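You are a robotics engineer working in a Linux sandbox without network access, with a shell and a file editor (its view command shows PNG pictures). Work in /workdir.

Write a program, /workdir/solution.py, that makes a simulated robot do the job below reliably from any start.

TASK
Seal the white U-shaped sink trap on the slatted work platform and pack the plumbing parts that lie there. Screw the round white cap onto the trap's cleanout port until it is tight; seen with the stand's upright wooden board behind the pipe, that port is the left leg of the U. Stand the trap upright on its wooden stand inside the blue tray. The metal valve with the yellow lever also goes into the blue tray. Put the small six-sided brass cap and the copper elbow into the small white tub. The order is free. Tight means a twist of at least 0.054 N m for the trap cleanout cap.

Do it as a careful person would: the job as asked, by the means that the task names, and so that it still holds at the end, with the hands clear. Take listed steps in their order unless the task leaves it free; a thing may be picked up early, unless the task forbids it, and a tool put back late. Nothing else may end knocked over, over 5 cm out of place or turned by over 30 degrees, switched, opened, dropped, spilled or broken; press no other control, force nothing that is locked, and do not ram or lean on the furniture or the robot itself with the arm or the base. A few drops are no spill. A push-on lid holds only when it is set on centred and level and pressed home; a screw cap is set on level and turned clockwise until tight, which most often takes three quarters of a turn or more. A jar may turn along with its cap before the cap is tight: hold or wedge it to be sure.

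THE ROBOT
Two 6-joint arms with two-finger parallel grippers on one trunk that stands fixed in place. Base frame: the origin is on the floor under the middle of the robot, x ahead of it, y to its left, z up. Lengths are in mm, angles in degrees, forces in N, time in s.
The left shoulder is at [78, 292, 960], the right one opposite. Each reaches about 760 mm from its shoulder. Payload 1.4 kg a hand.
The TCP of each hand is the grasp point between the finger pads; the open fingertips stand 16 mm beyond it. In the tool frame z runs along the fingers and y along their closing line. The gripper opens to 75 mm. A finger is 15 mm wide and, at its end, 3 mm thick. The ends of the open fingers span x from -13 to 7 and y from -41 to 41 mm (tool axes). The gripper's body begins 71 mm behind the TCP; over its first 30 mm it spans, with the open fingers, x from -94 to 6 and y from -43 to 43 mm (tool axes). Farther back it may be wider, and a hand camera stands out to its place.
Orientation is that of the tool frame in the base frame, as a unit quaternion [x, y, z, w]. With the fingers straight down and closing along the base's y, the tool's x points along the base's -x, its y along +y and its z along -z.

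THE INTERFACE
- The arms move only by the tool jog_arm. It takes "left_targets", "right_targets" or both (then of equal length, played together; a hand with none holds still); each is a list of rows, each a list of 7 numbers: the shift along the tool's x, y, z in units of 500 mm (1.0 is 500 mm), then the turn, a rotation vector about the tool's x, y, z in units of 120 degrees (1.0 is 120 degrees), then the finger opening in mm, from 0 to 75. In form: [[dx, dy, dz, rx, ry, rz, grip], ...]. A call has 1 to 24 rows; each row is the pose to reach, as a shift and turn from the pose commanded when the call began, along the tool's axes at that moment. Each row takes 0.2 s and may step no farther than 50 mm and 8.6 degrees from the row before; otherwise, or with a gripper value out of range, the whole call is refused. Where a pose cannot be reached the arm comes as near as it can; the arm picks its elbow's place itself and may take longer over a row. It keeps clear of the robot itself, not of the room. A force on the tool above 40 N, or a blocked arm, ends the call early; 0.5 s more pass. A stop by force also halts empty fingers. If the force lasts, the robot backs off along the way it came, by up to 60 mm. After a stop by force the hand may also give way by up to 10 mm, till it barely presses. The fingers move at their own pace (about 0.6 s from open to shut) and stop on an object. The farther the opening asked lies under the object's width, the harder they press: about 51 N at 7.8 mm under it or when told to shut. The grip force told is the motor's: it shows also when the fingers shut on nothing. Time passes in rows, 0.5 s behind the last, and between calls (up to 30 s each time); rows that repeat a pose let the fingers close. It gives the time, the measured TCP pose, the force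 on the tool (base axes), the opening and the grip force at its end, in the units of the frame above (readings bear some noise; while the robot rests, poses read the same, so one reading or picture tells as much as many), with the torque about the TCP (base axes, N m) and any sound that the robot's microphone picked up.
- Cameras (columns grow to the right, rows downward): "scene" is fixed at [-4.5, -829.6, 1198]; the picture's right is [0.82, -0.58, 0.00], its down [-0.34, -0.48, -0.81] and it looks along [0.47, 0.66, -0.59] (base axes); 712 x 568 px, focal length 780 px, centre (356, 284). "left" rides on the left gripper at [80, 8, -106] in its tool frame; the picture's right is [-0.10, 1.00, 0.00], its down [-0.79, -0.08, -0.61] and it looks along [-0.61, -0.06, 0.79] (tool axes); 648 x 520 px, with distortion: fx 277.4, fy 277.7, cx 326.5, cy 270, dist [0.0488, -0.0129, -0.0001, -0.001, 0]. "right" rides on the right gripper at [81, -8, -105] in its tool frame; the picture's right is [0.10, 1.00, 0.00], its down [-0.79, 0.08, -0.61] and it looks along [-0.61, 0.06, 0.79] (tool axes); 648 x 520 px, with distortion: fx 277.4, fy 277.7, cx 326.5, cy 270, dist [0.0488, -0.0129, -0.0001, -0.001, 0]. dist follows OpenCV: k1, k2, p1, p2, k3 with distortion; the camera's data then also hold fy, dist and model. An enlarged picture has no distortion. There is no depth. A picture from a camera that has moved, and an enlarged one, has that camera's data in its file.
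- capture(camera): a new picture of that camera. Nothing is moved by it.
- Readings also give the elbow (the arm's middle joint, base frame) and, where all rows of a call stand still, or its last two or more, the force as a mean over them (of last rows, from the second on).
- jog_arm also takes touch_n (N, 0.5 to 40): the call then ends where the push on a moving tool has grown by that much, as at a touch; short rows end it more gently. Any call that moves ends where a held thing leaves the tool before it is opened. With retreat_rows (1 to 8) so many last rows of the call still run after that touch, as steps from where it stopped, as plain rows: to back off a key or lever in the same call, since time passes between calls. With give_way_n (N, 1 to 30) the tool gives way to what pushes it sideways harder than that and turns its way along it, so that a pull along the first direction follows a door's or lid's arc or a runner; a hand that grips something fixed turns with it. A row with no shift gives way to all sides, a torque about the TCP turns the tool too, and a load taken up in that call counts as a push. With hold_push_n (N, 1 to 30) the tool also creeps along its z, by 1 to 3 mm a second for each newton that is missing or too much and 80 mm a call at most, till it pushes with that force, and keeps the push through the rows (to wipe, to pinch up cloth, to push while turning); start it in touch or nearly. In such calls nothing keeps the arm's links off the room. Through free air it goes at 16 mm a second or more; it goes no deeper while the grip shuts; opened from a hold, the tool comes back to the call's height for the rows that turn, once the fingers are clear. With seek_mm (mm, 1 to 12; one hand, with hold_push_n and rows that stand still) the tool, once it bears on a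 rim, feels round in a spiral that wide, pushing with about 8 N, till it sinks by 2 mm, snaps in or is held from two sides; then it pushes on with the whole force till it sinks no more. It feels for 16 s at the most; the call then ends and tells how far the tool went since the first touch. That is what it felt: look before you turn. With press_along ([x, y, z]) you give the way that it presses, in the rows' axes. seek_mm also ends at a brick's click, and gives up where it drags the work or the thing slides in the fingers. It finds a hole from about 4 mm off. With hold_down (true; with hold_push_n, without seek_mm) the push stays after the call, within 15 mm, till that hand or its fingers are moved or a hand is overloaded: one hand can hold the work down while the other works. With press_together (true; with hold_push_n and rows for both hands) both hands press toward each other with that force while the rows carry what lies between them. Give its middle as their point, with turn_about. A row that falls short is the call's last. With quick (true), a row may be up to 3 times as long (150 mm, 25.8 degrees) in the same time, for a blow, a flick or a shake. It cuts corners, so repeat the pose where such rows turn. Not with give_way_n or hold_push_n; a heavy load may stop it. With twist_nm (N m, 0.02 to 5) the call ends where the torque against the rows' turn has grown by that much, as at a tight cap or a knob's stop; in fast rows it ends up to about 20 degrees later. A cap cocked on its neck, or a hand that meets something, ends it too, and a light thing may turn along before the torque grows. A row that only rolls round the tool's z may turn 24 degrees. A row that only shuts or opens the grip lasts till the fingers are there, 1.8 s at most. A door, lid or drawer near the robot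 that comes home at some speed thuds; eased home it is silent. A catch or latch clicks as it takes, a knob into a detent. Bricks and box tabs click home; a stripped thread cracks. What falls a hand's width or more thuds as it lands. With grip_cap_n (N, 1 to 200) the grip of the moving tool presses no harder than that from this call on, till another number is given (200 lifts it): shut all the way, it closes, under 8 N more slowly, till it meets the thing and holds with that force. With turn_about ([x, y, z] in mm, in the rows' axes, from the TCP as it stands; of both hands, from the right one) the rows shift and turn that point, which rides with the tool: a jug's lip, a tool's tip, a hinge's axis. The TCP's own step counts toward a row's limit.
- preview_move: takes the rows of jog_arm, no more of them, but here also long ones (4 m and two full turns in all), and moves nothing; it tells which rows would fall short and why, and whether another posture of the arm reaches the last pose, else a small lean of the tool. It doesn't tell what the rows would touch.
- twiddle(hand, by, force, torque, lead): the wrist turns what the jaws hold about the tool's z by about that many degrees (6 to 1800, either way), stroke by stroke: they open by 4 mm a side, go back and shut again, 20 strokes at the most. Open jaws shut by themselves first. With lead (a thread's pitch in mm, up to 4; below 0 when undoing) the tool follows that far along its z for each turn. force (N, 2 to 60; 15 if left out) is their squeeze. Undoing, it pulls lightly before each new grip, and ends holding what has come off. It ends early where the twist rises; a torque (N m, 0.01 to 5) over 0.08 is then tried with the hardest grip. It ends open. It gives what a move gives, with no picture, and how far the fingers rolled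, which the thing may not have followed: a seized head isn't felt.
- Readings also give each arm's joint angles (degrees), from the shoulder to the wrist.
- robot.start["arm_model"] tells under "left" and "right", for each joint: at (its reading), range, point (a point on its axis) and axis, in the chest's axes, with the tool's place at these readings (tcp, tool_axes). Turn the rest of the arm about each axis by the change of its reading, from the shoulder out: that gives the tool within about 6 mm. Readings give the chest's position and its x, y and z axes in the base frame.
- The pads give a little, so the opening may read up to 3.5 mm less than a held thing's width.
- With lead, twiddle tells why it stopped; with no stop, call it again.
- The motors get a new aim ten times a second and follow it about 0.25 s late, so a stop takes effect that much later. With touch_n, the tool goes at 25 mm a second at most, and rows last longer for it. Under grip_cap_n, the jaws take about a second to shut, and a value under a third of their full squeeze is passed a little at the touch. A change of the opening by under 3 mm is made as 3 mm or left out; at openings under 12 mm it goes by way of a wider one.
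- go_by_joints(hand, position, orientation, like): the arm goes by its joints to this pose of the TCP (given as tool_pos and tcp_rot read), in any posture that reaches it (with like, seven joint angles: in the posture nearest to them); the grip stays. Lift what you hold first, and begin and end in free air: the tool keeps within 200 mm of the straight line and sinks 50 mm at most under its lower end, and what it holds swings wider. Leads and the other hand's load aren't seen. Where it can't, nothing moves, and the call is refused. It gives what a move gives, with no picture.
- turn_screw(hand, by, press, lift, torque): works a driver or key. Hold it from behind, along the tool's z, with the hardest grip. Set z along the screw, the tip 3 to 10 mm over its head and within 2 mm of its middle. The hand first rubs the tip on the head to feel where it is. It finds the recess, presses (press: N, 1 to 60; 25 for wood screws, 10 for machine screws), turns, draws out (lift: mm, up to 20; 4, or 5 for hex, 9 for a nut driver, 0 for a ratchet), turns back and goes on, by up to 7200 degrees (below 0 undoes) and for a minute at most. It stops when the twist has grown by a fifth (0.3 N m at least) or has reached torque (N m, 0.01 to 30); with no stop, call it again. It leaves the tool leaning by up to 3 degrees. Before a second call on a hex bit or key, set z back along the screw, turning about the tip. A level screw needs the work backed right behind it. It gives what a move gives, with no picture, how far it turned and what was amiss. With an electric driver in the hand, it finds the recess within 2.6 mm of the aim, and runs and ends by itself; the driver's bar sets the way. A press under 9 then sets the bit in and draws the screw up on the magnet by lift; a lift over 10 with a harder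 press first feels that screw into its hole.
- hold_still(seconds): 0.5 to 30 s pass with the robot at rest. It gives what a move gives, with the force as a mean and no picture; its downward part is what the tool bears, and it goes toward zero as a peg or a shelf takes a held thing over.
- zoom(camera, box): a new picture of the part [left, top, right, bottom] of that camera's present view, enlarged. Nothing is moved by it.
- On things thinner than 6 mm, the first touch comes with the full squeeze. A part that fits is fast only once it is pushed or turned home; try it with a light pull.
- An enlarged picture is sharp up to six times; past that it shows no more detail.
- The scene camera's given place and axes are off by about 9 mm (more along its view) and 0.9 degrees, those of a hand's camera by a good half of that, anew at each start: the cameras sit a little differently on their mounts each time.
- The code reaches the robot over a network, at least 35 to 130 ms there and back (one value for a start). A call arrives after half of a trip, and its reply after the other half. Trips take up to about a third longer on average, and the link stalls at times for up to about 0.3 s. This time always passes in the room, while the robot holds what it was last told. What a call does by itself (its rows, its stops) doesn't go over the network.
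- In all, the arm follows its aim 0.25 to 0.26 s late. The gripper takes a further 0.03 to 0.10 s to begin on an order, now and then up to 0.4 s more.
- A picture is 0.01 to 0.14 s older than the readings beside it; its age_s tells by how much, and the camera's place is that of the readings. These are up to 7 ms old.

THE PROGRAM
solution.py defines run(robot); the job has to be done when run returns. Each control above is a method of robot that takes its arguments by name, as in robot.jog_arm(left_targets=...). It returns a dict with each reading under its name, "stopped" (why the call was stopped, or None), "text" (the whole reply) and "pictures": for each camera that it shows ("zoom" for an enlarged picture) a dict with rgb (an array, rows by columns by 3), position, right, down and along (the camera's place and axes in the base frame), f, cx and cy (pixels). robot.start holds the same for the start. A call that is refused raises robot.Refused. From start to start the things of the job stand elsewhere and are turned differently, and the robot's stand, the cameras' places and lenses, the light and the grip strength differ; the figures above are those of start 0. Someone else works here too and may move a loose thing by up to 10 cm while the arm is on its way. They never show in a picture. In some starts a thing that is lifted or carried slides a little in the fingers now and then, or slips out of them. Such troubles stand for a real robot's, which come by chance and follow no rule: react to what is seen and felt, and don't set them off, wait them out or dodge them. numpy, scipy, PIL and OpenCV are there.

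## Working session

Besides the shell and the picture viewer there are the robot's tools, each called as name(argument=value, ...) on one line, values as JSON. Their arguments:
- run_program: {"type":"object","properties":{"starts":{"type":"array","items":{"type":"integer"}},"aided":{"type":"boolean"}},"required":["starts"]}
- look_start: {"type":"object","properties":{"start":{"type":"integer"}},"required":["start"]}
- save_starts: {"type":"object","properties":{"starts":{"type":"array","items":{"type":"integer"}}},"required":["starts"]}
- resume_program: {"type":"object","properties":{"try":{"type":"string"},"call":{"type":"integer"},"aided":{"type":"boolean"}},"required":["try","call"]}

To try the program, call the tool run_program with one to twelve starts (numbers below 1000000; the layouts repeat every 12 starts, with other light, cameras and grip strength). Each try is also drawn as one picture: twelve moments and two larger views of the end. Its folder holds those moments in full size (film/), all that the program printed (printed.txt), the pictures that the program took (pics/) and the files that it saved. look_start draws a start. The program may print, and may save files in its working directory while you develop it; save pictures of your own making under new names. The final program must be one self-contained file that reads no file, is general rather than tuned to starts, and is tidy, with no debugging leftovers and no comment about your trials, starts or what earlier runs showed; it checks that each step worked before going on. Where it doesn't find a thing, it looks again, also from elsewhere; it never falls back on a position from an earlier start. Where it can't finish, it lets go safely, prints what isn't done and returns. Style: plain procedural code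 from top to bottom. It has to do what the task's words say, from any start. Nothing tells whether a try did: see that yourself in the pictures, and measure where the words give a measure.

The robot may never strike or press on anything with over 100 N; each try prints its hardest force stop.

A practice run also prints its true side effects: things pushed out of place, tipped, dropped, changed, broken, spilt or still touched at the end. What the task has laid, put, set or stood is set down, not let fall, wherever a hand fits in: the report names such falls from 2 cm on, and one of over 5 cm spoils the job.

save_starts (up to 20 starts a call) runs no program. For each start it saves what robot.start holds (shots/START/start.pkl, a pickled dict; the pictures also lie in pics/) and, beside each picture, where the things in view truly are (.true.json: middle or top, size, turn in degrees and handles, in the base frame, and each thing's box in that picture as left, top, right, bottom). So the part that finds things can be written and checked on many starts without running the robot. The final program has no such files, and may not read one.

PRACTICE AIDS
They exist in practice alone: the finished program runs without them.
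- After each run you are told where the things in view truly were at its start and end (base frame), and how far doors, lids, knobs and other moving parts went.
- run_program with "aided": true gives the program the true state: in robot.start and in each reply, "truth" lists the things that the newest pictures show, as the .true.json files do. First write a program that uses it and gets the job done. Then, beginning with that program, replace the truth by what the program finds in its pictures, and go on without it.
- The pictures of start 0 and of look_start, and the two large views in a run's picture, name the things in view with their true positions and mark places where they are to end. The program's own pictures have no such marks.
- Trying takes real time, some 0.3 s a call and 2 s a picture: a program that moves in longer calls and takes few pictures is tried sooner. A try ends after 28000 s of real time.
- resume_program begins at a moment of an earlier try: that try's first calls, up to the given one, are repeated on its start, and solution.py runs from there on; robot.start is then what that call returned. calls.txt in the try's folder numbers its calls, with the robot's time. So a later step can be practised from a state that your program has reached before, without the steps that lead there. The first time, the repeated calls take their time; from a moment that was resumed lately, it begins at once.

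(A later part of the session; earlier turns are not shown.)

```bash
cd /workdir; cat src/d_plan.py
```

```text
# ---------------------------------------------------------------- planning

HOMES = {"elbow": "tub", "brass cap": "tub", "valve": "tray", "trap": "tray"}
MAP_HALF = np.array([360, 660])   # of the obstacle map, which has a cell for each mm
PINCH, STRETCH = 8, 13            # how far beyond the TCP things are taken: as a rule, and at the edge of reach
OPEN_TO_TAKE, OPEN_TO_LEAVE = 18, 8
FALLS = np.array([0, 8, 16, 30])  # things are let go above the floor only where the hand has no room
FALL_COSTS = (0, 12, 35, 300)
RELAY_COST = 60                   # of setting a thing down on the way and taking it anew
TILTS = (0, 10, 20, 27, 34, 40, 45, 50)


def pinches(point, yaws, tilts, width, cost=0, beyond=PINCH, skews=0):
    """Tool poses on a thing before and after the fingers shut; fingers that come askew turn the thing square."""
    return [(*(pointing(point, [yaw + skew, yaw], tilt) @ shift(0, 0, -beyond)), width, cost + 0.3 * abs(tilt))
            for yaw, tilt, skew in zip(*grid(yaws, tilts, skews))]


def grasp_table(*groups):
    return dict(zip(("poses", "squared", "widths", "costs"), map(np.array, zip(*sum(groups, [])))))


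def trap_grasps(cap=None):
    """The trap is taken by its port, or by the cap once that is on."""
    if cap is None:
        return grasp_table(pinches((PORT_X, 0, 115), (-30, 0, 30, 150, 180, 210), TILTS[:6], 42),
                           pinches((PORT_X, 0, 118), (-50, 50, 135, 225), (30, 40, 50), 42, 150))
    return grasp_table(pinches((PORT_X, 0, cap[2, 3] + 8), yaw_of(cap) + FLATS, TILTS[:6], 50))


def valve_grasps():
    """The valve is taken by its body or an end; failing that, lengthwise by its stem and lever."""
    groups = [pinches((0, 0, 17), (0, 180), (-15,) + TILTS, 35),
              pinches((17, 0, 50), (90, 270), (10, 25, 40, 50, 55, 60), 50, 250),
              pinches((17, 0, 50), (90, 270), (50, 55, 60), 50, 330, STRETCH)]
    for end in (-33, 0, 17), (33, 0, 17):
        groups += [pinches(end, (0, 180), TILTS, 27, 15),
                   pinches(end, (0, 180), TILTS, 27, 150, skews=(-18, 18)),
                   pinches(end, (0, 180), (45, 50), 27, 200, STRETCH, skews=(-18, 0, 18))]
    return grasp_table(*groups)


FLATS = 22.5 + 45 * np.arange(8)
GRASPS = {
    "trap": trap_grasps(),
    "valve": valve_grasps(),
    "white cap": grasp_table(pinches((0, 0, 12), FLATS, TILTS[:5], 50)),
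    "brass cap": grasp_table(pinches((0, 0, 15), range(0, 360, 60), (-15,) + TILTS, 26)),
    "elbow": grasp_table(pinches((-17, 11.2, 14), (0, 180), TILTS, 25), pinches((11.2, -17, 14), (90, 270), TILTS, 25)),
}


def tipped_postures():
    """The shapes and grasps of things that have fallen over."""
    by_end = grasp_table(pinches((-33, 0, 17), (0, 180), TILTS, 29, 15),
                         pinches((-33, 0, 17), (0, 180), TILTS, 29, 150, skews=(-18, 18)))
    by_ends_or_sides = grasp_table(pinches((0, 0, 15), (90, 270), (-15,) + TILTS, 21),
                                   pinches((0, 0, 14), (0, 180), (-15,) + TILTS, 28, 15))
    return {"valve": [(valve_shape(roll), by_end) for roll in (-105, 105)],
            "brass cap": [(brass_shape(lying=True), by_ends_or_sides)]}


POSTURES = {name: [(SHAPES[name], GRASPS[name])] + tipped for name, tipped in tipped_postures().items()}


def spots(xs, ys, zs, yaws):
    x, y, z, yaw = grid(xs, ys, zs, yaws)
    return shift(x, y, z) @ turn("z", yaw)


def some(mask, count):
    """Up to count indices, spread evenly over those where the mask holds."""
    return np.random.default_rng(0).permutation(np.flatnonzero(mask))[:count]


def obstacle_map(things, without=None):
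    """Heights of the obstacles and, for each height, every cell's distance from what is at least that high."""
    heights = np.zeros(2 * MAP_HALF, np.uint8)
    for name in things.keys() - {without}:
        layer = np.zeros_like(heights)
        for corners, colour in sorted(SHAPES[name]["parts"], key=lambda part: part[0][:, 2].max()):
            corners = apply(things[name], corners)
            hull = cv2.convexHull((corners[:, :2] + MAP_HALF)[:, ::-1].round().astype(np.int32))
            if colour != "hollow" or "room" in SHAPES[name]:
                cv2.fillConvexPoly(layer, hull, FLOOR if colour == "hollow" else 3 * int(corners[:, 2].max() / 3 + 2))
        heights = np.maximum(heights, layer)
    levels = np.unique(heights)
    distances = [cv2.distanceTransform(np.uint8(heights < level), cv2.DIST_L2, 5).clip(0, 99).astype(np.uint8)
                 for level in [*levels, 255]]
    return levels, np.array(distances)


def clearance(obstacles, poses, points):
    """For each pose, the least level distance between the points and an obstacle."""
    levels, distances = obstacles
    layer_at = np.searchsorted(levels, np.arange(256)).astype(np.int32)
    gaps = np.zeros(len(poses))
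    for first in range(0, len(poses), 200):
        part = poses[first:first + 200].astype(np.float32)
        x, y, z = (part[:, k] @ np.c_[points, np.ones(len(points))].T.astype(np.float32) for k in range(3))
        i, j = ((value + half + 0.5).clip(0, 2 * half - 1).astype(np.int32) for value, half in zip((x, y), MAP_HALF))
        gaps[first:first + 200] = distances[layer_at[z.clip(0, 255).astype(np.int32)], i, j].min(1)
    return gaps


def footprint(name):
    """Points on and within a thing's outline from above, just over the floor that it stands on."""
    above, ground = np.array([1.0, 1, 5000]), np.stack(grid(*[np.arange(-120, 121, 15)] * 2, [0]), -1)
    edge = outline(SHAPES[name], above)[0] * [1, 1, 0]
    edge = edge[np.unique(edge // 5, axis=0, return_index=True)[1]]
    return np.vstack([edge, ground[hidden(SHAPES[name], above, ground)]]) + [0, 0, FLOOR + 2]


def crowding(gap):
    return np.where(gap >= 2, 250 / np.clip(gap, 2, 25) - 10, np.inf)


def strain(hand, poses):
    """Cost of poses near the arm's limits; a stretched arm gains little reach and is less exact."""
    joints = joints_for(hand, poses)
    left = np.fmin(slack(joints), (joints[..., 2] - JOINT_LOW[2]) / 3)
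    return np.where(left > 0, 100 / (np.clip(left, 0, 19) + 1) - 5 + 45 * ramp(joints[..., 2], 40, 17), np.inf)


def grasp_costs(hand, obstacles, places, grasps, wider, onward=shift(0, 0, 70)):
    """Cost of each grasp (columns) on a thing in each place (rows), where the arm must also reach onward from it."""
    tools = places[:, None] @ grasps["poses"]
    costs = strain(hand, tools)
    able = np.isfinite(costs)
    costs[able] += 0.5 * strain(hand, onward @ tools[able])
    for width in np.unique(grasps["widths"]):
        able = np.isfinite(costs) & (grasps["widths"] == width)
        costs[able] += crowding(clearance(obstacles, tools[able], hand_points(min(width + wider, 75))))
    return costs


def port_axis():
    return (THINGS["trap"] @ shift(PORT_X, 0, 0))[:2, 3]


def about_port(degrees):
    """A clockwise turn about the axis of the trap's port."""
    axis = shift(*port_axis(), 0)
    return axis @ turn("z", -np.asarray(degrees, float)) @ inv(axis)


def platform_places(name):
    """Free places on the middle of the platform, each on a slat. Places are given in the frame of their anchor."""
    places = spots(SLATS[1:-1], np.arange(-280, 281, 28), [0], np.arange(0, SHAPES[name]["repeat"], 22.5))
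    reach = abs(apply(places, footprint(name))[..., 0]).max(1)
    costs = 3 * crowding(clearance(obstacle_map(THINGS, name), places, footprint(name)) / 2)
    keep = some(np.isfinite(costs) & (reach < PLATFORM_HALF[0]), 900)
    return dict(anchor=None, places=places[keep], costs=costs[keep])


def screwing_cost(places):
    """How awkward it is to screw the cap on with the trap in each of these places."""
    ports = places @ shift(PORT_X, 0, PORT_Z + 20)
    costs = []
    for hand in SIDE:
        outward = ports[:, :2, 3] - ARMS[hand]["calibration"][:2]
        yaws = np.degrees(np.arctan2(outward[:, 1], outward[:, 0]))
        costs.append(sum(strain(hand, pointing(ports[:, :3, 3].T, yaws + roll)) for roll in (-70, 0, 70)))
    obstacles = obstacle_map(THINGS, "trap")
    swept = [places @ shift(PORT_X, 0, 0) @ turn("z", angle) @ shift(-PORT_X, 0, 0) for angle in (0, -20, -40)]
    gap = np.min([clearance(obstacles, poses, footprint("trap")) for poses in swept], axis=0)
    return 2 * np.min(costs, axis=0) + crowding(np.maximum(gap, 2))


def working_places():
    """Places for the trap where the cap is easily screwed on, the nearer the better."""
    goal = platform_places("trap")
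    distance = norm(goal["places"][:, :2, 3] - THINGS["trap"][:2, 3], axis=1)
    return dict(goal, costs=goal["costs"] + screwing_cost(goal["places"]) + 0.1 * distance)


def port_places():
    places = spots([PORT_X], [0], [PORT_Z + 12], np.arange(0, 45, 7.5))
    return dict(anchor="trap", places=places, costs=np.zeros(len(places)))


def is_packed(name):
    if name not in THINGS or HOMES.get(name) not in THINGS:
        return False
    x, y, z = (inv(THINGS[HOMES[name]]) @ THINGS[name])[:3, 3]
    return (np.abs([x, y]) < SHAPES[HOMES[name]]["room"]).all() and z < 40


def home_places(name, partner=None):
    """Places for a thing in its container that leave room for a partner that is still to come."""
    home, room = THINGS[HOMES[name]], SHAPES[HOMES[name]]["room"]
    xs, ys = (np.linspace(-half, half, 2 * int(half ** 0.5 * 2) + 1) for half in room)
    places = spots(xs, ys, [FLOOR] if name == "trap" else FLOOR + FALLS, np.arange(0, SHAPES[name]["repeat"], 15))
    places = places[(abs(apply(places, footprint(name))[..., :2]).max(1) < np.subtract(room, 2)).all(1)]
    places = places[some(np.ones(len(places)), 12000)]
    costs = crowding(clearance(obstacle_map(THINGS, name), home @ places, footprint(name)))
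    costs += np.interp(places[:, 2, 3] - FLOOR, FALLS, FALL_COSTS)
    if partner:
        costs += partner_costs(name, home @ shift(0, 0, FLOOR - places[:, 2, 3]) @ places, partner)
    keep = np.argsort(costs)[:min(2500, np.isfinite(costs).sum())]
    return dict(anchor=HOMES[name], places=places[keep], costs=costs[keep])


def partner_costs(name, places, partner):
    """For each place of a thing, the least cost of then adding its partner."""
    goal, grasps = home_places(partner), GRASPS[partner]
    obstacles = obstacle_map(THINGS, partner)
    taking = [grasp_costs(hand, obstacles, THINGS[partner][None], grasps, OPEN_TO_TAKE) for hand in SIDE]
    totals = np.min([leaving_costs(hand, partner, goal, obstacles) + np.minimum(costs, RELAY_COST + 30)
                     for hand, costs in zip(SIDE, taking)], axis=0) + grasps["costs"]
    alone, frames, best = obstacle_map({name: np.eye(4)}), inv(places), np.full(len(places), np.inf)
    for row in some(totals.min(1) < totals.min(initial=np.inf) + 120, 400):
        grasp, place = totals[row].argmin(), THINGS[goal["anchor"]] @ goal["places"][row]
        fingers = apply(grasps["poses"][grasp], hand_points(grasps["widths"][grasp] + OPEN_TO_LEAVE))
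        points = apply(place, np.vstack([footprint(partner), fingers]))
        open_ = (best > totals[row, grasp]) & (clearance(alone, frames, points[::12]) >= 2)
        gaps = clearance(alone, frames[open_], points[points[:, 2] < 65])
        best[open_] = np.minimum(best[open_], totals[row, grasp] + crowding(gaps))
    return best


def leaving_costs(hand, name, goal, obstacles, grasps=None):
    """Cost of leaving a thing in each place of a goal (rows) with each grasp (columns)."""
    places = THINGS.get(goal["anchor"], np.eye(4)) @ goal["places"]
    onward = about_port(60) if goal["anchor"] == "trap" else shift(0, 0, 70)
    return goal["costs"][:, None] + grasp_costs(hand, obstacles, places, grasps or GRASPS[name], OPEN_TO_LEAVE, onward)


def plan_step(name, goal):
    """The cheapest next step that takes a thing to a goal, or to a place from where it gets there."""
    obstacles, grasps = obstacle_map(THINGS, name), GRASPS[name]

    def onward_costs(places, leaving):
        return np.array([grasp_costs(hand, obstacles, places, grasps, OPEN_TO_TAKE) + grasps["costs"] + costs
                         for hand, costs in zip(SIDE, leaving)])

    def best_step(goal):
        leaving = [leaving_costs(hand, name, goal, obstacles).min(0, initial=np.inf) for hand in SIDE]
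        totals = onward_costs(THINGS[name][None], leaving)[:, 0]
        hand, grasp = np.unravel_index(totals.argmin(), totals.shape)
        return dict(cost=totals.min(), name=name, hand=list(SIDE)[hand], grasp=grasps["poses"][grasp],
                    squared=grasps["squared"][grasp], width=grasps["widths"][grasp], choice=grasp, goal=goal), leaving

    step, leaving = best_step(goal)
    if step["cost"] > np.min(leaving) + RELAY_COST:
        relay = platform_places(name)
        relay["costs"] += onward_costs(relay["places"], leaving).min((0, 2)) + RELAY_COST
        step = min(step, best_step(relay)[0], key=lambda step: step["cost"])
    return step
```

```bash
cd /workdir; cat src/e_look.py; cat src/a_geometry.py
```

```text
# ---------------------------------------------------------------- looking

TYPICAL_SCORE = {"tray": 0.83, "trap": 0.85, "tub": 0.92, "white cap": 0.9, "valve": 0.55, "elbow": 0.52,
                 "brass cap": 0.8}
LOOKALIKES = {"tub": ["trap"], "white cap": ["trap", "tub"], "brass cap": ["valve"]}
LIKELY, SURE = 0.6, 0.85  # how good a match has to be in a thing's last place, and in a new one
PLATFORM_AREA = (-170, 170), (-540, 540)
LYING = [8, 8, 0.8, 0.6, 0.6, 8]  # how freely a thing's pose is fitted while it lies on the platform


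def mask_hand(hand, view):
    """Mark the parts of a view that the gripper and its load hide."""
    arm = ARMS[hand]
    paint(view["clear"], view, inv(arm["mount"]), gripper_parts(arm["opening"]), 0, 3)
    view["unladen"] = view["clear"].copy()
    if arm["held"]:
        paint(view["clear"], view, inv(arm["mount"]) @ arm["hold"], corners_of(arm["held"]), 0, 3)


def follow_slide(hand, view):
    """Correct where the held thing sits, if the picture shows that it has slid in the fingers."""
    arm, tool = ARMS[hand], tool_pose(hand)
    expected = tool @ arm["hold"]
    fits = [fit_thing(dict(view, clear=view["unladen"]), arm["held"], shift(0, 0, -slide) @ expected,
                      [4, 0.5, 4, 0.5, 3, 0.5], (4, 3, 2, 1), tool) for slide in (0, 6, 12)]
    pose, score, _ = max(fits, key=lambda fit: fit[1])
    if score > 0.9 * TYPICAL_SCORE[arm["held"]] and norm(between(expected, pose)) > 6:
        arm["hold"] = inv(tool) @ pose


def look(robot, hand):
    """A new picture of a hand's camera, matched to the platform."""
    view = make_view(robot.capture(camera=hand)["pictures"][hand])
    if not ARMS[hand]["aligned"]:
        calibrate_mount(hand, view)
    mask_hand(hand, view)
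    align(hand, view)
    add_colours(hand, view)
    add_edge_maps(view)
    if ARMS[hand]["held"]:
        follow_slide(hand, view)
    return view


def view_for(view, name):
    """The view without the parts in which other things hide this one or could be taken for it."""
    clear = view["clear"].copy()
    local = {other: inv(view["camera"]) @ pose for other, pose in THINGS.items()}
    for other in THINGS.keys() - {name}:
        alike, around = other in LOOKALIKES.get(name, []), other == HOMES.get(name) and is_packed(name)
        within = name == HOMES.get(other) and is_packed(other)
        if alike or around or within or name in local and norm(local[other][:3, 3]) < norm(local[name][:3, 3]):
            free = np.ones_like(clear)
            paint(free, view, local[other], corners_of(other), 0, 1)
            if around:
                paint(free, view, local[other], corners_of(other)[1:], 1)
            clear *= free
    return dict(view, clear=clear)


def stays(name, pose):
    """Whether a pose is about the one in which the thing was last seen."""
    if name not in THINGS:
        return False
    repeat, step = SHAPES[name]["repeat"], inv(THINGS[name]) @ pose
    return norm(step[:2, 3]) < 15 and abs((yaw_of(step) + repeat / 2) % repeat - repeat / 2) < 35


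def locate(view, name, thorough, hints=()):
    """Best pose of a thing in the picture and how sure it is (about 1); sought near its last place, if it has one."""
    view = view_for(view, name)

    def fit(pose, reaches=(4, 3, 2, 1.5)):
        pose, score, share = fit_thing(view, name, pose, LYING, reaches)
        return score / TYPICAL_SCORE[name] * ramp(share, 0.1, 0.45), share, pose

    fits, area = [], PLATFORM_AREA
    if name in THINGS:
        fits, area = [fit(THINGS[name])], THINGS[name][:2, 3:] + [-130, 130]
    if thorough or not fits or fits[0][0] < SURE and fits[0][1] > 0.45:
        fits += [fit(pose) for pose in [*hints, *candidates(view, name, 5, area)]]
        fits += [fit(upright(pose, pose[2, 3] if pose[2, 3] > 2 else 0), (7, 5, 3, 2, 1.5))
                 for quality, _, pose in sorted(fits, key=lambda fit: -fit[0])[:2] if 0.25 < quality < 1]
    quality, _, pose = max(fits, key=lambda fit: fit[0] + 0.3 * min(fit[1], 0.8) + 0.15 * stays(name, fit[2]),
                           default=(0, 0, None))
    return pose, quality


def choose_posture(view, name):
    """Give a thing the shape and the grasps of the posture that the picture shows."""
    present, matches = (SHAPES[name], GRASPS[name]), []
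    for posture in POSTURES[name]:
        SHAPES[name], GRASPS[name] = posture
        pose, quality = locate(view, name, True)
        matches.append((quality + 0.1 * (posture[0] is present[0]), posture, pose))
    quality, posture, pose = max(matches, key=lambda match: match[0])
    SHAPES[name], GRASPS[name] = posture if quality > SURE else present
    if SHAPES[name] is not present[0]:
        note(name, pose)


def glimpse(view, name):
    """A rough pose for a thing that lies askew in its container, if enough of its colour shows in there."""
    opening, camera = np.zeros_like(view["clear"]), view["camera"]
    paint(opening, view, inv(camera) @ THINGS[HOMES[name]], corners_of(HOMES[name])[1:], 1)
    rows, columns = np.nonzero(opening * view["clear"] * view["colours"][SHAPES[name]["colour"]] > 0.6)
    if len(rows) * ((inv(camera) @ THINGS[name])[2, 3] / view["focal"][0]) ** 2 > 200:
        ray = camera[:3, :3] @ np.r_[(np.median([columns, rows], axis=1) - view["centre"]) / view["focal"], 1]
        return shift(*(camera[:3, 3] - ray * (camera[2, 3] - 20) / ray[2])) @ turn("z", yaw_of(THINGS[name]))


def note(name, pose):
    """Record a thing's pose; what lies in it goes with it."""
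    if name in THINGS:
        repeat = SHAPES[name]["repeat"]
        pose = pose @ turn("z", -repeat * round(yaw_of(inv(THINGS[name]) @ pose) / repeat))
        for content in [content for content, home in HOMES.items() if home == name and is_packed(content)]:
            THINGS[content] = pose @ inv(THINGS[name]) @ THINGS[content]
    THINGS[name] = pose
    if name in HOMES or name == "white cap":
        THINGS[name] = upright(pose, FLOOR if is_packed(name) else 0)


def tie(hand, view, fits):
    """The slats tell nothing about y: there the arm is calibrated by the things that have stayed in place."""
    arm = ARMS[hand]
    offsets = [(pose - THINGS[name])[:2, 3] for name, (pose, quality) in fits.items()
               if name in THINGS and quality > 0.65]
    offsets = [y for x, y in offsets if abs(x) < 7 and abs(y) < 30]
    if offsets and view["aligned"]:
        count = len(arm["calibration"])
        probes = arm["calibration"] + np.vstack([np.zeros(count), 1e-3 * np.eye(count)])
        ys = (true_pose(arm["joints"], probes) @ arm["mount"])[:, 1, 3]
        slopes = (ys[1:] - ys[0]) / 1e-3
        shares = arm["doubt"] @ slopes
        gain = shares / (slopes @ shares + 6 / len(offsets))
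        arm["calibration"] = arm["calibration"] - gain * np.median(offsets)
        arm["doubt"] = arm["doubt"] - np.outer(gain, shares)
    correction = tool_pose(hand) @ arm["mount"] @ inv(view["camera"])
    view["camera"] = correction @ view["camera"]
    return {name: (correction @ pose, quality) for name, (pose, quality) in fits.items() if quality > 0}


def observe(robot, hand, sought=None):
    """Take a picture and note the things that it shows; returns their names and the view."""
    view, seen = look(robot, hand), []
    names = [name for name in TYPICAL_SCORE if ARMS[hand]["aligned"] and name != ARMS[hand]["held"]
             and (name != "white cap" or SCREWING["cap"] is None)]
    names = [name for name in names
             if name == sought or name not in THINGS or norm((THINGS[name] - view["camera"])[:3, 3]) < 520]
    for name in sorted(UPSET.intersection(names, POSTURES)):
        choose_posture(view, name)
    fits = {name: locate(view, name, name == sought) for name in names}
    for name, (pose, quality) in tie(hand, view, fits).items():
        if quality > SURE and not stays(name, pose):
            CHECKED.discard(name)
            pose, quality = locate(view, name, True, [pose])  # anew, apart from the larger things just noted
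        if quality > (LIKELY if stays(name, pose) else SURE):
            if stays(name, pose):
                CHECKED.add(name)
            note(name, pose)
            seen.append(name)
    return seen, view
"""Cap the sink trap and pack the plumbing parts.

Poses are 4x4 matrices in the platform's frame: the origin is in the middle of its
top, x runs across the slats away from the robot, z is up. Units are mm and degrees.
Every hand picture is matched to the slats, which corrects the arm's own readings.
"""
from functools import cache

import cv2
import numpy as np
from numpy.linalg import inv, norm
from scipy.spatial import ConvexHull
from scipy.spatial.transform import Rotation

SIDE = {"left": 1, "right": -1}
ARMS = {}        # hand -> calibration and present state
THINGS = {}      # name -> pose where it was last seen
CHECKED = set()  # things whose pose a later picture has borne out
UPSET = set()    # things that were gripped but not set down, and so may have fallen over
SCREWING = {}    # the cap's pose on the trap, how far it is turned, and whether it is tight


class Trouble(Exception):
    """A step did not work."""


# ---------------------------------------------------------------- geometry

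def shift(x, y, z):
    offset = np.stack(np.broadcast_arrays(x, y, z), -1)
    pose = np.tile(np.eye(4), offset.shape[:-1] + (1, 1))
    pose[..., :3, 3] = offset
    return pose


def turn(axis, degrees):
    angle = np.radians(degrees)
    i, j = ("xyz".index(axis) + 1) % 3, ("xyz".index(axis) + 2) % 3
    pose = np.tile(np.eye(4), np.shape(angle) + (1, 1))
    pose[..., i, i] = pose[..., j, j] = np.cos(angle)
    pose[..., j, i], pose[..., i, j] = np.sin(angle), -np.sin(angle)
    return pose


def motion(vector):
    """Pose of a shift and a rotation vector."""
    vector = np.asarray(vector, float)
    pose = shift(vector[..., 0], vector[..., 1], vector[..., 2])
    pose[..., :3, :3] = Rotation.from_rotvec(vector[..., 3:6], degrees=True).as_matrix()
    return pose


def between(first, second):
    """Shift and rotation vector from one pose to another, in the axes of the first."""
    step = inv(first) @ second
    spin = Rotation.from_matrix(step[..., :3, :3]).as_rotvec(degrees=True)
    return np.concatenate([step[..., :3, 3], spin], -1)


def apply(pose, points):
    return points @ np.swapaxes(pose[..., :3, :3], -1, -2) + pose[..., None, :3, 3]


def yaw_of(pose):
    return np.degrees(np.arctan2(pose[1, 0], pose[0, 0]))


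def upright(pose, z):
    """The pose made level and set to this height."""
    return shift(pose[0, 3], pose[1, 3], z) @ turn("z", yaw_of(pose))


def grid(*axes):
    """All combinations of the given values, one flat array for each axis."""
    return [values.ravel() for values in np.meshgrid(*axes, indexing="ij")]


def unit(vectors):
    return vectors / np.maximum(norm(vectors, axis=-1, keepdims=True), 1e-9)


def ramp(value, low, high):
    return np.clip((value - low) / (high - low), 0, 1)


# ---------------------------------------------------------------- shapes

def box(x, y, z):
    return np.stack(grid(x, y, z), -1).astype(float)


def prism(sides, radius, z, x=0, phase=0):
    angle, height = grid(np.radians(phase + 360 * np.arange(sides) / sides), z)
    return np.stack([x + radius * np.cos(angle), radius * np.sin(angle), height], -1)


def rounded_box(half_x, half_y, radius, z):
    corners = prism(16, radius, z, phase=11.25)
    return corners + np.sign(corners) * [half_x - radius, half_y - radius, 0]


def laid(points, z):
    """An upright shape laid along x with its axis at height z."""
    return points[:, [2, 0, 1]] + [0, 0, z]


def bend(radius, bore, angles):
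    """Convex pieces of a pipe that curves round the z axis."""
    ring = prism(16, bore, [0], x=radius)[:, [0, 2, 1]]
    rings = apply(turn("z", angles), ring)
    return [np.vstack(pair) for pair in zip(rings, rings[1:])]


def inside(planes, points, margin):
    return (points @ planes[:, :3].T + planes[:, 3] < margin).all(-1)


def make_shape(parts, spacing, **facts):
    """Edge samples and bounding planes of a list of (convex part, colour)."""
    hulls = [ConvexHull(corners) for corners, _ in parts]
    planes = [np.unique(hull.equations.round(4), axis=0) for hull in hulls]
    points, directions, faces, joined = [], [], [], []
    for hull, (corners, colour) in zip(hulls, parts):
        first = len(points)
        for face, corner in zip(*grid(range(len(hull.simplices)), range(3))):
            pair = hull.equations[[face, hull.neighbors[face, corner]]]
            if face < hull.neighbors[face, corner] and pair[0, :3] @ pair[1, :3] < 0.9999:
                start, end = corners[np.delete(hull.simplices[face], corner)]
                count = max(1, round(norm(end - start) / spacing))
                points += [start + (end - start) * (k + 0.5) / count for k in range(count)]
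                directions += [unit(end - start)] * count
                faces += [pair] * count
        seams = np.zeros(len(points) - first, bool)
        for other, (other_corners, other_colour) in zip(planes, parts):
            if other_corners is not corners and other_colour == colour:
                seams |= inside(other, np.array(points[first:]), 0.2)
        joined += list(seams)
    keep = ~np.array(joined)
    return dict(parts=parts, planes=planes, points=np.array(points)[keep],
                directions=np.array(directions)[keep], faces=np.array(faces)[keep], **facts)


def hidden(shape, eye, points):
    """Which points lie behind a part of the shape, seen from the eye."""
    behind = np.zeros(len(points), bool)
    for planes in shape["planes"]:
        near = points @ planes[:, :3].T + planes[:, 3] + 0.4
        far = planes[:, :3] @ eye + planes[:, 3] + 0.4
        crossing = near / np.where(abs(near - far) < 1e-9, 1e-9, near - far)
        enter = np.where(near > far, crossing, 0).max(1).clip(0)
        behind |= enter < np.where(near <= far, crossing, 1).min(1)
    return behind


def outline(shape, eye):
    """Points and directions of the silhouette and the sharp edges seen from the eye."""
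    faces = shape["faces"]
    facing = faces[..., :3] @ eye + faces[..., 3] > 0
    sharp = (faces[:, 0, :3] * faces[:, 1, :3]).sum(-1) < 0.45
    chosen = np.flatnonzero((facing[:, 0] != facing[:, 1]) | (facing.all(1) & sharp))
    chosen = chosen[~hidden(shape, eye, shape["points"][chosen])]
    return shape["points"][chosen], shape["directions"][chosen]


def container_shape(half_x, half_y, height, wall, colour, spacing):
    parts = [(rounded_box(half_x, half_y, 6, (0, height)), colour),
             (rounded_box(half_x - wall, half_y - wall, 3, (height - 0.2, height + 0.05)), "hollow")]
    return make_shape(parts, spacing, colour=colour, band=(3, height - 3), repeat=180,
                      room=(half_x - wall, half_y - wall))


def trap_shape(cap=None):
    """The trap on its stand; cap is the pose of the white cap on it, if it is on."""
    parts = [(box((-77.5, 62.5), (-50, 50), (0, 10)), "wood"),
             (box((-37, 77.5), (22.5, 32.5), (10, 84)), "wood")]
    for x, socket in ((PORT_X, (90, PORT_Z)), (47.5, (95, 120))):
        parts += [(prism(24, 21, socket, x), "white"),
                  (prism(24, 18.8, (socket[1] - 0.2, socket[1] + 0.05), x), "hollow"),
                  (prism(16, 19, (57, socket[0]), x), "white"),
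                  (box((x - 23, x + 23), (-22.5, 22.5), (67, 75)), "clamp")]
    for piece in bend(27.5, 19, np.arange(180, 361, 30)):
        parts.append((piece[:, [0, 2, 1]] + [20, 0, 57], "white"))
    if cap is not None:
        parts.append((apply(cap, CAP), "white"))
    return make_shape(parts, 4, colour="white", band=(96, 118), repeat=360)


def valve_shape(roll=0):
    """The valve with its lever up, or rolled over till the lever rests on the ground."""
    ball = np.vstack([prism(16, 17.5 * np.sqrt(1 - k * k), [23.5 * k]) for k in np.linspace(-0.75, 0.75, 7)])
    parts = [(laid(prism(6, 15.7, (17.5 * end, 42.5 * end), phase=30), 17.8), "yellow") for end in (-1, 1)]
    parts += [(laid(prism(16, 8.5, (42.3 * end, 42.55 * end)), 17.8), "hollow") for end in (-1, 1)]
    parts += [(laid(ball, 17.8), "steel"), (prism(12, 8, (30, 46)), "steel"), (prism(6, 5.8, (46, 52)), "steel"),
              (rounded_box(14, 8.6, 4, (48, 53)) + [28, 0, 0], "yellow")]
    rolled = shift(0, 0, 17.8) @ turn("x", roll) @ shift(0, 0, -17.8)
    parts = [(apply(rolled, corners), colour) for corners, colour in parts]
    return make_shape(parts, 2.5, colour="yellow", band=(14, 26), repeat=360)


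def brass_shape(lying=False):
    if lying:
        return make_shape([(laid(prism(6, 14.7, (-10, 10), phase=30), 13), "yellow")], 2, colour="yellow",
                          band=(8, 18), repeat=180)
    return make_shape([(prism(6, 14.7, (0, 20), phase=30), "yellow")], 2, colour="yellow", band=(2, 18), repeat=60)


def elbow_shape():
    socket = laid(prism(16, 12.5, (-24, -11.2)), 12.5) + [0, 11.2, 0]
    neck = laid(prism(16, 11.9, (-11.2, -3.8)), 12.5) + [0, 11.2, 0]
    pieces = [socket, socket[:, [1, 0, 2]], neck, neck[:, [1, 0, 2]]]
    pieces += [piece + [-3.8, -3.8, 12.5] for piece in bend(15, 11.9, np.arange(0, 91, 30))]
    return make_shape([(piece, "copper") for piece in pieces], 2.5, colour="copper", band=(10, 15), repeat=360)


PORT_X, PORT_Z = -7.5, 130  # mouth of the cleanout port on the trap
FLOOR = 3                   # height of the containers' floors
CAP = prism(8, 27, (0, 18))
SHAPES = {
    "tray": container_shape(119.5, 79.5, 60, 4, "blue", 6),
    "tub": container_shape(49.5, 39.5, 50, 3, "white", 4),
    "trap": trap_shape(),
    "valve": valve_shape(),
    "elbow": elbow_shape(),
    "white cap": make_shape([(CAP, "white")], 2.5, colour="white", band=(2, 16), repeat=45),
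    "brass cap": brass_shape(),
}
SLATS, SLAT_HALF, PLATFORM_HALF = 48.6 * np.arange(-3, 4), 18.8, (165, 500)

# One finger in the tool's axes, y counted from its pad.
FINGER_OUTLINE = np.array([[7.7, 21.9, -51.5], [7, 6.4, -12.9], [6.5, 1.9, 14.6], [4.6, 0, 16], [-5.7, 0, 15.9],
                           [-18.1, -0.2, 0.6], [-32, 0.7, -15.5], [-49.2, 1.6, -36.4]])
FINGER = [np.vstack([box((-5.7, 6.5), (0, 2), [16]), box((-30, 7), (0, 6.4), [-13])]),
          np.vstack([box((-30, 7), (0, 6.4), [-13]), box((-62, 8), (0, 22), [-51]), box((-72, 8), (0, 23), [-62])]),
          box((-94, 8), (0, 23), (-71, -62))]


def gripper_parts(opening):
    fingers = [(part + [0, opening / 2, 0]) * [1, side, 1] for part in FINGER for side in (-1, 1)]
    return fingers + [box((-94, 10), (-43, 43), (-115, -66))]


@cache
def hand_points(opening):
    """Points on the edges of the gripper, the wrist, and the camera with its stalk."""
    camera = apply(shift(87, 0, -115) @ turn("y", -38), box((-13, 13), (-21, 21), (-13, 13)))
    parts = gripper_parts(opening) + [camera, box((0, 80), (-14, 14), (-131, -119)), prism(6, 36, (-240, -115), -44)]
    return make_shape([(part, "black") for part in parts], 8)["points"]


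# ---------------------------------------------------------------- kinematics

JOINT_LOW = np.array([-110, -86, 17, -86.5, -86, -116.5])
JOINT_HIGH = np.array([110, 116, 168, 86.5, 86, 116.5])
TRUNK = 158  # the forearm's end has to stay this far ahead of the arm's base

# An arm's calibration: pose of its base, joint offsets, sag under gravity, and present play.
CALIBRATION_GUESS = np.r_[np.zeros(12), 0, 0, 0, 0.8, 0.3, 0, np.zeros(6)]
CALIBRATION_SPREAD = np.r_[80, 15, 15, 1.2, 1.2, 2.5, 0.1, 2, 2, 2.5, 2, 2, 0.01, 0.5, 0.5, 0.5, 0.3, 0.01,
                           0.05, 0.12, 0.15, 0.25, 0.25, 0.3]


def chain(joints):
    """Pose of the TCP relative to the arm's base."""
    yaw, shoulder, elbow, pitch, swing, roll = np.moveaxis(joints, -1, 0)
    return (turn("z", yaw) @ shift(20, 0, 0) @ turn("y", shoulder - 90) @ shift(264, 0, 0) @ turn("y", elbow)
            @ shift(245, 0, 60) @ turn("y", pitch) @ shift(74, 0, 0) @ turn("z", swing) @ turn("y", 90)
            @ turn("z", roll) @ shift(44, 0, 166.3))


def unchain(pose):
    """Joint angles for a pose relative to the arm's base; NaN beyond the arm's length."""
    wrist = pose @ [-44, 0, -166.3, 1]
    yaw = np.degrees(np.arctan2(wrist[..., 1], wrist[..., 0]))
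    axes = turn("z", -yaw) @ pose
    swing = np.arcsin(np.clip(axes[..., 1, 2], -1, 1))
    dip = np.arctan2(-axes[..., 2, 2], axes[..., 0, 2])
    roll = np.arctan2(axes[..., 1, 0], axes[..., 1, 1])
    out = np.hypot(wrist[..., 0], wrist[..., 1]) - 20 - 74 * np.cos(dip)
    up = wrist[..., 2] + 74 * np.sin(dip)
    forearm = np.hypot(245, 60)
    cosine = (out ** 2 + up ** 2 - 264 ** 2 - forearm ** 2) / (2 * 264 * forearm)
    fold = np.arccos(np.where(abs(cosine) <= 1, cosine, np.nan))
    rise = np.arctan2(up, out) + np.arctan2(forearm * np.sin(fold), 264 + forearm * cosine)
    elbow = fold + np.arctan2(60, 245)
    return np.degrees(np.stack([np.radians(yaw), np.pi / 2 - rise, elbow, dip + rise - elbow, swing, roll], -1))


def joint_error(joints, calibration):
    """True joint angles less the read ones."""
    _, shoulder, elbow, pitch, swing, _ = np.moveaxis(np.radians(joints), -1, 0)
    load = np.sin(np.stack([0 * swing, shoulder, shoulder + elbow, shoulder + elbow + pitch, -swing, 0 * swing], -1))
    return calibration[..., 6:12] + calibration[..., 12:18] * load + calibration[..., 18:]


def true_pose(joints, calibration):
    return motion(calibration[..., :6]) @ chain(joints + joint_error(joints, calibration))


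def tool_pose(hand):
    return true_pose(ARMS[hand]["joints"], ARMS[hand]["calibration"])


def joints_for(hand, pose):
    """The readings at which the TCP truly has this pose."""
    calibration = ARMS[hand]["calibration"]
    joints = unchain(inv(motion(calibration[:6])) @ pose)
    return joints - joint_error(joints - joint_error(joints, calibration), calibration)


def slack(joints):
    """Degrees left to the nearest joint limit, or to the trunk; negative where the pose cannot be reached."""
    yaw, shoulder, elbow = np.moveaxis(np.radians(joints[..., :3]), -1, 0)
    ahead = np.cos(yaw) * (20 + 264 * np.sin(shoulder) + 245 * np.sin(shoulder + elbow) - 60 * np.cos(shoulder + elbow))
    limits = np.minimum(joints - JOINT_LOW, JOINT_HIGH - joints).min(-1)
    return np.nan_to_num(np.minimum(limits, (ahead - TRUNK) / 2), nan=-99)


def pointing(position, yaw, tilt=0):
    """Tool pose with the fingers down, their tips swung out toward yaw by tilt."""
    return shift(*position) @ turn("z", yaw) @ turn("y", 180 - np.asarray(tilt, float))
```

```bash
cd /workdir; cat src/c_arm.py; cat dev/ed.py; cat dev/exp.py; cat dev/postures.py; cat mk.sh; cat dev/hook.py
```

```text
# ---------------------------------------------------------------- moving the arms

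FRICTION_LAG = np.array([0.2, 0.8, 0.3, 0.3, 0.35, 0.3])  # how far each joint trails
STIFFNESS = np.array([80, 80, 80, 10, 10, 10])            # of the joints, in N m per radian
EMPTY = 15                                                # fingers that shut farther than this hold nothing
PLATFORM_GUESS = np.array([500, 0, 500])                  # in the base frame, where the search begins


def arm_base(hand):
    return shift(60, 300 * SIDE[hand], 960)


def read_arms(reply):
    for hand, side in SIDE.items():
        angles = reply[hand + "_joint angles"]
        joints = np.array([-side * angles[0], angles[1], angles[3], angles[4],
                           side * (angles[5] - 90), -side * angles[6]])
        pose = chain(joints)
        pose[:3, 3] = reply[hand + "_tool_pos"] - arm_base(hand)[:3, 3]
        finer = unchain(pose)
        ARMS[hand].update(joints=finer if abs(finer - joints).max() < 0.3 else joints,
                          opening=reply[hand + "_opening"], squeeze=reply[hand + "_finger_force"])


def set_up(start):
    THINGS.clear()
    CHECKED.clear()
    UPSET.clear()
    for hand in SIDE:
        calibration = CALIBRATION_GUESS.copy()
        calibration[:3] = arm_base(hand)[:3, 3] - PLATFORM_GUESS
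        ARMS[hand] = dict(calibration=calibration, doubt=np.diag(CALIBRATION_SPREAD ** 2), aligned=False, grip=75,
                          command=None, heading=np.ones(6), load=0, held=None, woods=[])
    read_arms(start)
    for hand, arm in ARMS.items():
        picture = start["pictures"][hand]
        camera = shift(*picture["position"])
        axes = np.array([picture["right"], picture["down"], picture["along"]], float).T
        camera[:3, :3] = Rotation.from_matrix(axes).as_matrix()
        arm["mount"] = inv(arm_base(hand) @ chain(arm["joints"])) @ camera


def jump(robot, hand, joints):
    """Go by the robot's own joint motion, which also makes the commanded pose known."""
    pose = arm_base(hand) @ chain(joints)
    read_arms(robot.go_by_joints(hand=hand, position=pose[:3, 3].tolist(),
                                 orientation=Rotation.from_matrix(pose[:3, :3]).as_quat().tolist()))
    ARMS[hand]["command"] = joints


def row_lengths(joints, pace, spin):
    steps = between(chain(joints[:-1]), chain(joints[1:]))
    return np.maximum(norm(steps[:, :3], axis=1) / pace, norm(steps[:, 3:], axis=1) / spin)


def send(robot, hand, commands):
    """Play joint commands as rows of jog_arm; returns the last reply."""
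    arm = ARMS[hand]
    if arm["command"] is None:
        jump(robot, hand, arm["joints"])
    corners = np.vstack([arm["command"], commands])
    commands = np.vstack([np.linspace(a, b, int(length) + 2)[1:]
                          for a, b, length in zip(corners, corners[1:], row_lengths(corners, 45, 8))])
    for first in range(0, len(commands), 24):
        part = commands[first:first + 24]
        rows = between(chain(arm["command"]), chain(part)) / np.repeat([500, 120], 3)
        reply = robot.jog_arm(**{hand + "_targets": np.c_[rows, [arm["grip"]] * len(rows)].tolist()})
        read_arms(reply)
        arm["command"] = part[-1]
        if reply["stopped"] or abs(arm["joints"] - part[-1]).max() > 6:
            arm["command"] = None
            break
    return reply


def sag(joints):
    """Degrees by which the joints give way to each newton that hangs on the TCP."""
    levers = np.degrees(chain(joints + 0.01 * np.eye(6))[:, 2, 3] - chain(joints)[2, 3]) / 10
    return np.degrees(levers / STIFFNESS)


def follow(robot, hand, path, pace=30):
    """Move through joint readings, leading each joint by what friction and load make it trail."""
    arm = ARMS[hand]
    corners = np.vstack([arm["joints"], path])
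    fine = np.vstack([corners[0]] + [np.linspace(a, b, 5)[1:] for a, b in zip(corners, corners[1:])])
    unfolding = abs(np.diff(fine[:, 2])) * ramp(fine[1:, 2], 55, 35)  # done fast, it swings a stretched arm
    travelled = np.r_[0, np.cumsum(np.maximum(row_lengths(fine, pace, 6), 12 * unfolding / pace) + 1e-6)]
    share = np.linspace(0, 1, int(1.4 * travelled[-1]) + 4)[1:]
    share = np.sin(np.pi / 2 * share) ** 1.5
    commands, anchor = [], arm["joints"]
    for joints in np.stack([np.interp(share * travelled[-1], travelled, angles) for angles in fine.T], -1):
        moving = abs(joints - anchor) > 0.04
        arm["heading"] = np.where(moving, np.sign(joints - anchor), arm["heading"])
        anchor = np.where(moving, joints, anchor)
        commands.append(joints + arm["heading"] * FRICTION_LAG + arm["load"] * sag(joints))
    reply = send(robot, hand, commands)
    if arm["command"] is None:
        raise Trouble(f"the {hand} arm was held up ({reply['stopped']})")
    if arm["held"] and arm["opening"] < EMPTY:
        raise Trouble(f"the {arm['held']} has slipped out")
    return reply


def straight(start, end):
    """Poses along the straight way from one pose to another."""
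    step = between(start, end)
    count = int(max(norm(step[:3]) / 10, norm(step[3:]) / 4)) + 1
    return start @ motion(np.linspace(0, 1, count + 1)[1:, None] * step)


def move(robot, hand, pose, pace=20, tolerance=3.0, free=True):
    """Move the TCP straight to a pose, and correct till it is there."""
    for _ in range(5):
        path = joints_for(hand, straight(tool_pose(hand), pose))
        if slack(path).min() < -1:
            raise Trouble(f"the {hand} arm cannot reach")
        reply = follow(robot, hand, path, pace)
        miss = between(tool_pose(hand), pose)
        if norm(miss[:3]) + 1.5 * norm(miss[3:]) < tolerance or not free:
            break
    return reply


def set_grip(robot, hand, opening):
    arm = ARMS[hand]
    arm["grip"] = float(np.clip(opening, 0, 75))
    return send(robot, hand, [arm["joints"] if arm["command"] is None else arm["command"]] * 3)
def sub(f,a,b):
    f='/workdir/src/'+[n for n in __import__('os').listdir('/workdir/src') if n.startswith(f)][0]
    s=open(f).read(); assert s.count(a)==1,(f,a,s.count(a)); open(f,'w').write(s.replace(a,b))
def func(f,name,text):
    import re
    f='/workdir/src/'+[n for n in __import__('os').listdir('/workdir/src') if n.startswith(f)][0]
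    s=open(f).read(); m=re.search(r'^def '+name+r'\(.*?(?=\n\n\n|\Z)',s,re.S|re.M); assert m,name
    open(f,'w').write(s[:m.start()]+text.strip('\n')+('\n' if m.end()==len(s) else '')+s[m.end():])
# exp.py run call body.py -> solution.py that restores the state at that capture and runs body
import sys,pickle,base64,glob
run,call,body=sys.argv[1:4]
st=pickle.load(open(f'/workdir/runs/{run}/states.pkl','rb'))[int(call)]
src=''.join(open(f).read() for f in sorted(glob.glob('/workdir/src/[a-z]_*.py')))
src+=f'''

import pickle, base64
def restore(robot):
    A,T,S,C=pickle.loads(base64.b64decode({base64.b64encode(pickle.dumps(st))!r}))
    ARMS.update(A); THINGS.update(T); SCREWING.update(S); CHECKED.update(C)
    SHAPES['trap']=trap_shape(S['cap']); GRASPS['trap']=trap_grasps(S['cap'])
'''+open(body).read()+open('/workdir/dev/hook.py').read()
open('/workdir/solution.py','w').write(src)
# postures.py name run...: quality of each posture in each picture, against the true tilt
import sys
args=sys.argv[1:]; sys.argv=['x']
exec(open('/workdir/dev/show.py').read().split("if __name__")[0])
name=args[0].replace('_',' ')
for spec in args[1:]:
    run,a,b=spec.split(':'); log,states=load(run)
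    for i in states:
        if not int(a)<=i<=int(b): continue
        restore(states,i); rob=R(); rob.r=log[i][2]; hand=log[i][1]['camera']
        t=[t for t in log[i][2].get('truth') or [] if t['name']==TN[name] and 'centre' in t]
        if not t or ARMS[hand]['held']==name or name not in THINGS or not ARMS[hand]['aligned']: continue
        SHAPES[name],GRASPS[name]=POSTURES[name][0]; view=look(rob,hand); d=norm((THINGS[name]-view['camera'])[:3,3])
        if d>520: continue
        out=[]
        for SHAPES[name],GRASPS[name] in POSTURES[name]:
            p,q=locate(view,name,True); out.append((q,p))
        if max(q for q,_ in out)>0.6: print(run[:3],run[9:],i,f"d{d:.0f} tilt {t[0].get('tilt',0)} yaw {t[0]['yaw']:.0f}",*[f"| {q:.2f} ({p[0,3]:.0f},{p[1,3]:.0f},{p[2,3]:.1f};{yaw_of(p):.0f})" for q,p in out if p is not None])
#!/bin/sh
cd /workdir; if [ "$1" = final ]; then cat src/[a-z]_*.py > solution.py; else cat src/[a-z]_*.py dev/hook.py > solution.py; fi; python -c "import solution" && wc -l solution.py


# ---- dev hook
import pickle, time, traceback, builtins, copy
np.set_printoptions(precision=1, suppress=True, linewidth=200)
TN = {'tray': 'parts tray', 'tub': 'small white tub', 'trap': 'sink trap', 'valve': 'ball valve', 'elbow': 'copper elbow', 'white cap': 'trap cleanout cap', 'brass cap': 'brass test cap'}
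LIMIT = 1000; NOTES = []; REC = [None]
def say(*a): NOTES.append(f"[{len(REC[0].log) - 1} {REC[0].t:.0f}s] " + ' '.join(map(str, a)))
def print(*a): say('PRINT', *a); builtins.print(f'[{len(REC[0].log) - 1}]', *a)
class Rec:
    def __init__(s, robot):
        s.r = robot; s.start = robot.start; s.Refused = robot.Refused; s.log = [('start', {}, robot.start)]; s.truth = robot.start.get('truth'); s.t = 0; s.states = {}
    def __getattr__(s, name):
        def call(**kw):
            if s.t > LIMIT: raise TimeoutError('dev limit')
            if name == 'capture': s.states[len(s.log)] = copy.deepcopy((ARMS, THINGS, SCREWING, CHECKED))
            try: r = getattr(s.r, name)(**kw)
            except s.r.Refused as e:
                s.log.append((name, kw, str(e))); say('REFUSED', e); raise
            q = dict(r); s.t = r.get('time_s') or s.t
            if r.get('pictures'): q['pictures'] = {k: dict(p, rgb=cv2.imencode('.png', p['rgb'])[1]) for k, p in r['pictures'].items()}
            s.log.append((name, kw, q)); s.truth = r.get('truth') or s.truth
            ex = {k: v for k, v in r.items() if not (k.startswith(('left_', 'right_', 'chest')) or k in ('text', 'pictures', 'truth', 'time_s')) and v and 'allow' not in k}
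            if ex: say('EXTRA', ex)
            return r
        return call
def short(T): return f"({T[0,3]:.0f},{T[1,3]:.0f},{T[2,3]:.0f};{yaw_of(T):.0f})"
QS = {}
def wrap(fn, before=None, after=None):
    f = globals()[fn]
    def g(*a, **k):
        if before: before(*a, **k)
        r = f(*a, **k)
        if after: after(r, *a, **k)
        return r
    globals()[fn] = g
def _obs(r, robot, hand, sought=None):
    say('look', hand[0], short(tool_pose(hand)), '' if r[1]['aligned'] else 'NOT-ALIGNED', sought or '', '|', *[f"{n[:5]}{'' if n in r[0] else '?'}={q:.2f}{short(p) if n == sought or m > 12 else ''}" for n, (p, q, m) in QS.items() if q > 0.3]); QS.clear()
wrap('locate', after=lambda r, view, name, *a: QS.update({name: (*r, norm((r[0] - THINGS[name])[:2, 3]) if name in THINGS and r[0] is not None else 99)}))
wrap('observe', lambda *a: QS.clear(), _obs)
wrap('take', lambda robot, s: say('TAKE', s['name'], s['hand'], 'w', s['width'], 'tilt', round(np.degrees(np.arccos(min(1, -s['grasp'][2, 2])))), 'cost', round(s.get('cost', 0)), '->', s.get('goal', {}).get('anchor')),
     lambda r, robot, s: say('held', ARMS[s['hand']]['opening'], ARMS[s['hand']]['squeeze'], (inv(s['grasp']) @ inv(ARMS[s['hand']]['hold']))[:3, 3]))
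wrap('bring_over', after=lambda r, robot, s: say('place', short(r), short(inv(THINGS.get(s['goal']['anchor'], np.eye(4))) @ r)))
wrap('let_go', lambda robot, h: say('LET GO', ARMS[h]['held'], short(tool_pose(h) @ ARMS[h]['hold']) if ARMS[h]['held'] else '', ARMS[h]['opening']))
wrap('cap_offset', after=lambda r, robot, h: say('   offset', r, 'turned', round(SCREWING['turned']), 'trap', short(THINGS['trap']), 'hold', ARMS[h]['hold'][:3, 3]))
wrap('glimpse', after=lambda r, view, n: say('glimpse', n, r is not None and short(r)))
_fs = follow_slide
def follow_slide(hand, view):
    h = ARMS[hand]['hold']; _fs(hand, view)
    if h is not ARMS[hand]['hold']: say('SLID', ARMS[hand]['held'], (ARMS[hand]['hold'] - h)[:3, 3], between(h, ARMS[hand]['hold'])[3:])
_run = run
def run(robot):
    rec = REC[0] = Rec(robot); NOTES.clear(); t0 = time.time()
    try: _run(rec)
    except TimeoutError: print('DEV LIMIT')
    except Exception: print(traceback.format_exc())
    builtins.print('turned', round(SCREWING['turned']), 'tight', SCREWING['tight'], 'real', round(time.time() - t0), 'cpu', round(time.process_time()))
    pickle.dump(rec.log, open('log.pkl', 'wb')); pickle.dump(rec.states, open('states.pkl', 'wb')); open('notes.txt', 'w').write('\n'.join(NOTES) + '\n')
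```

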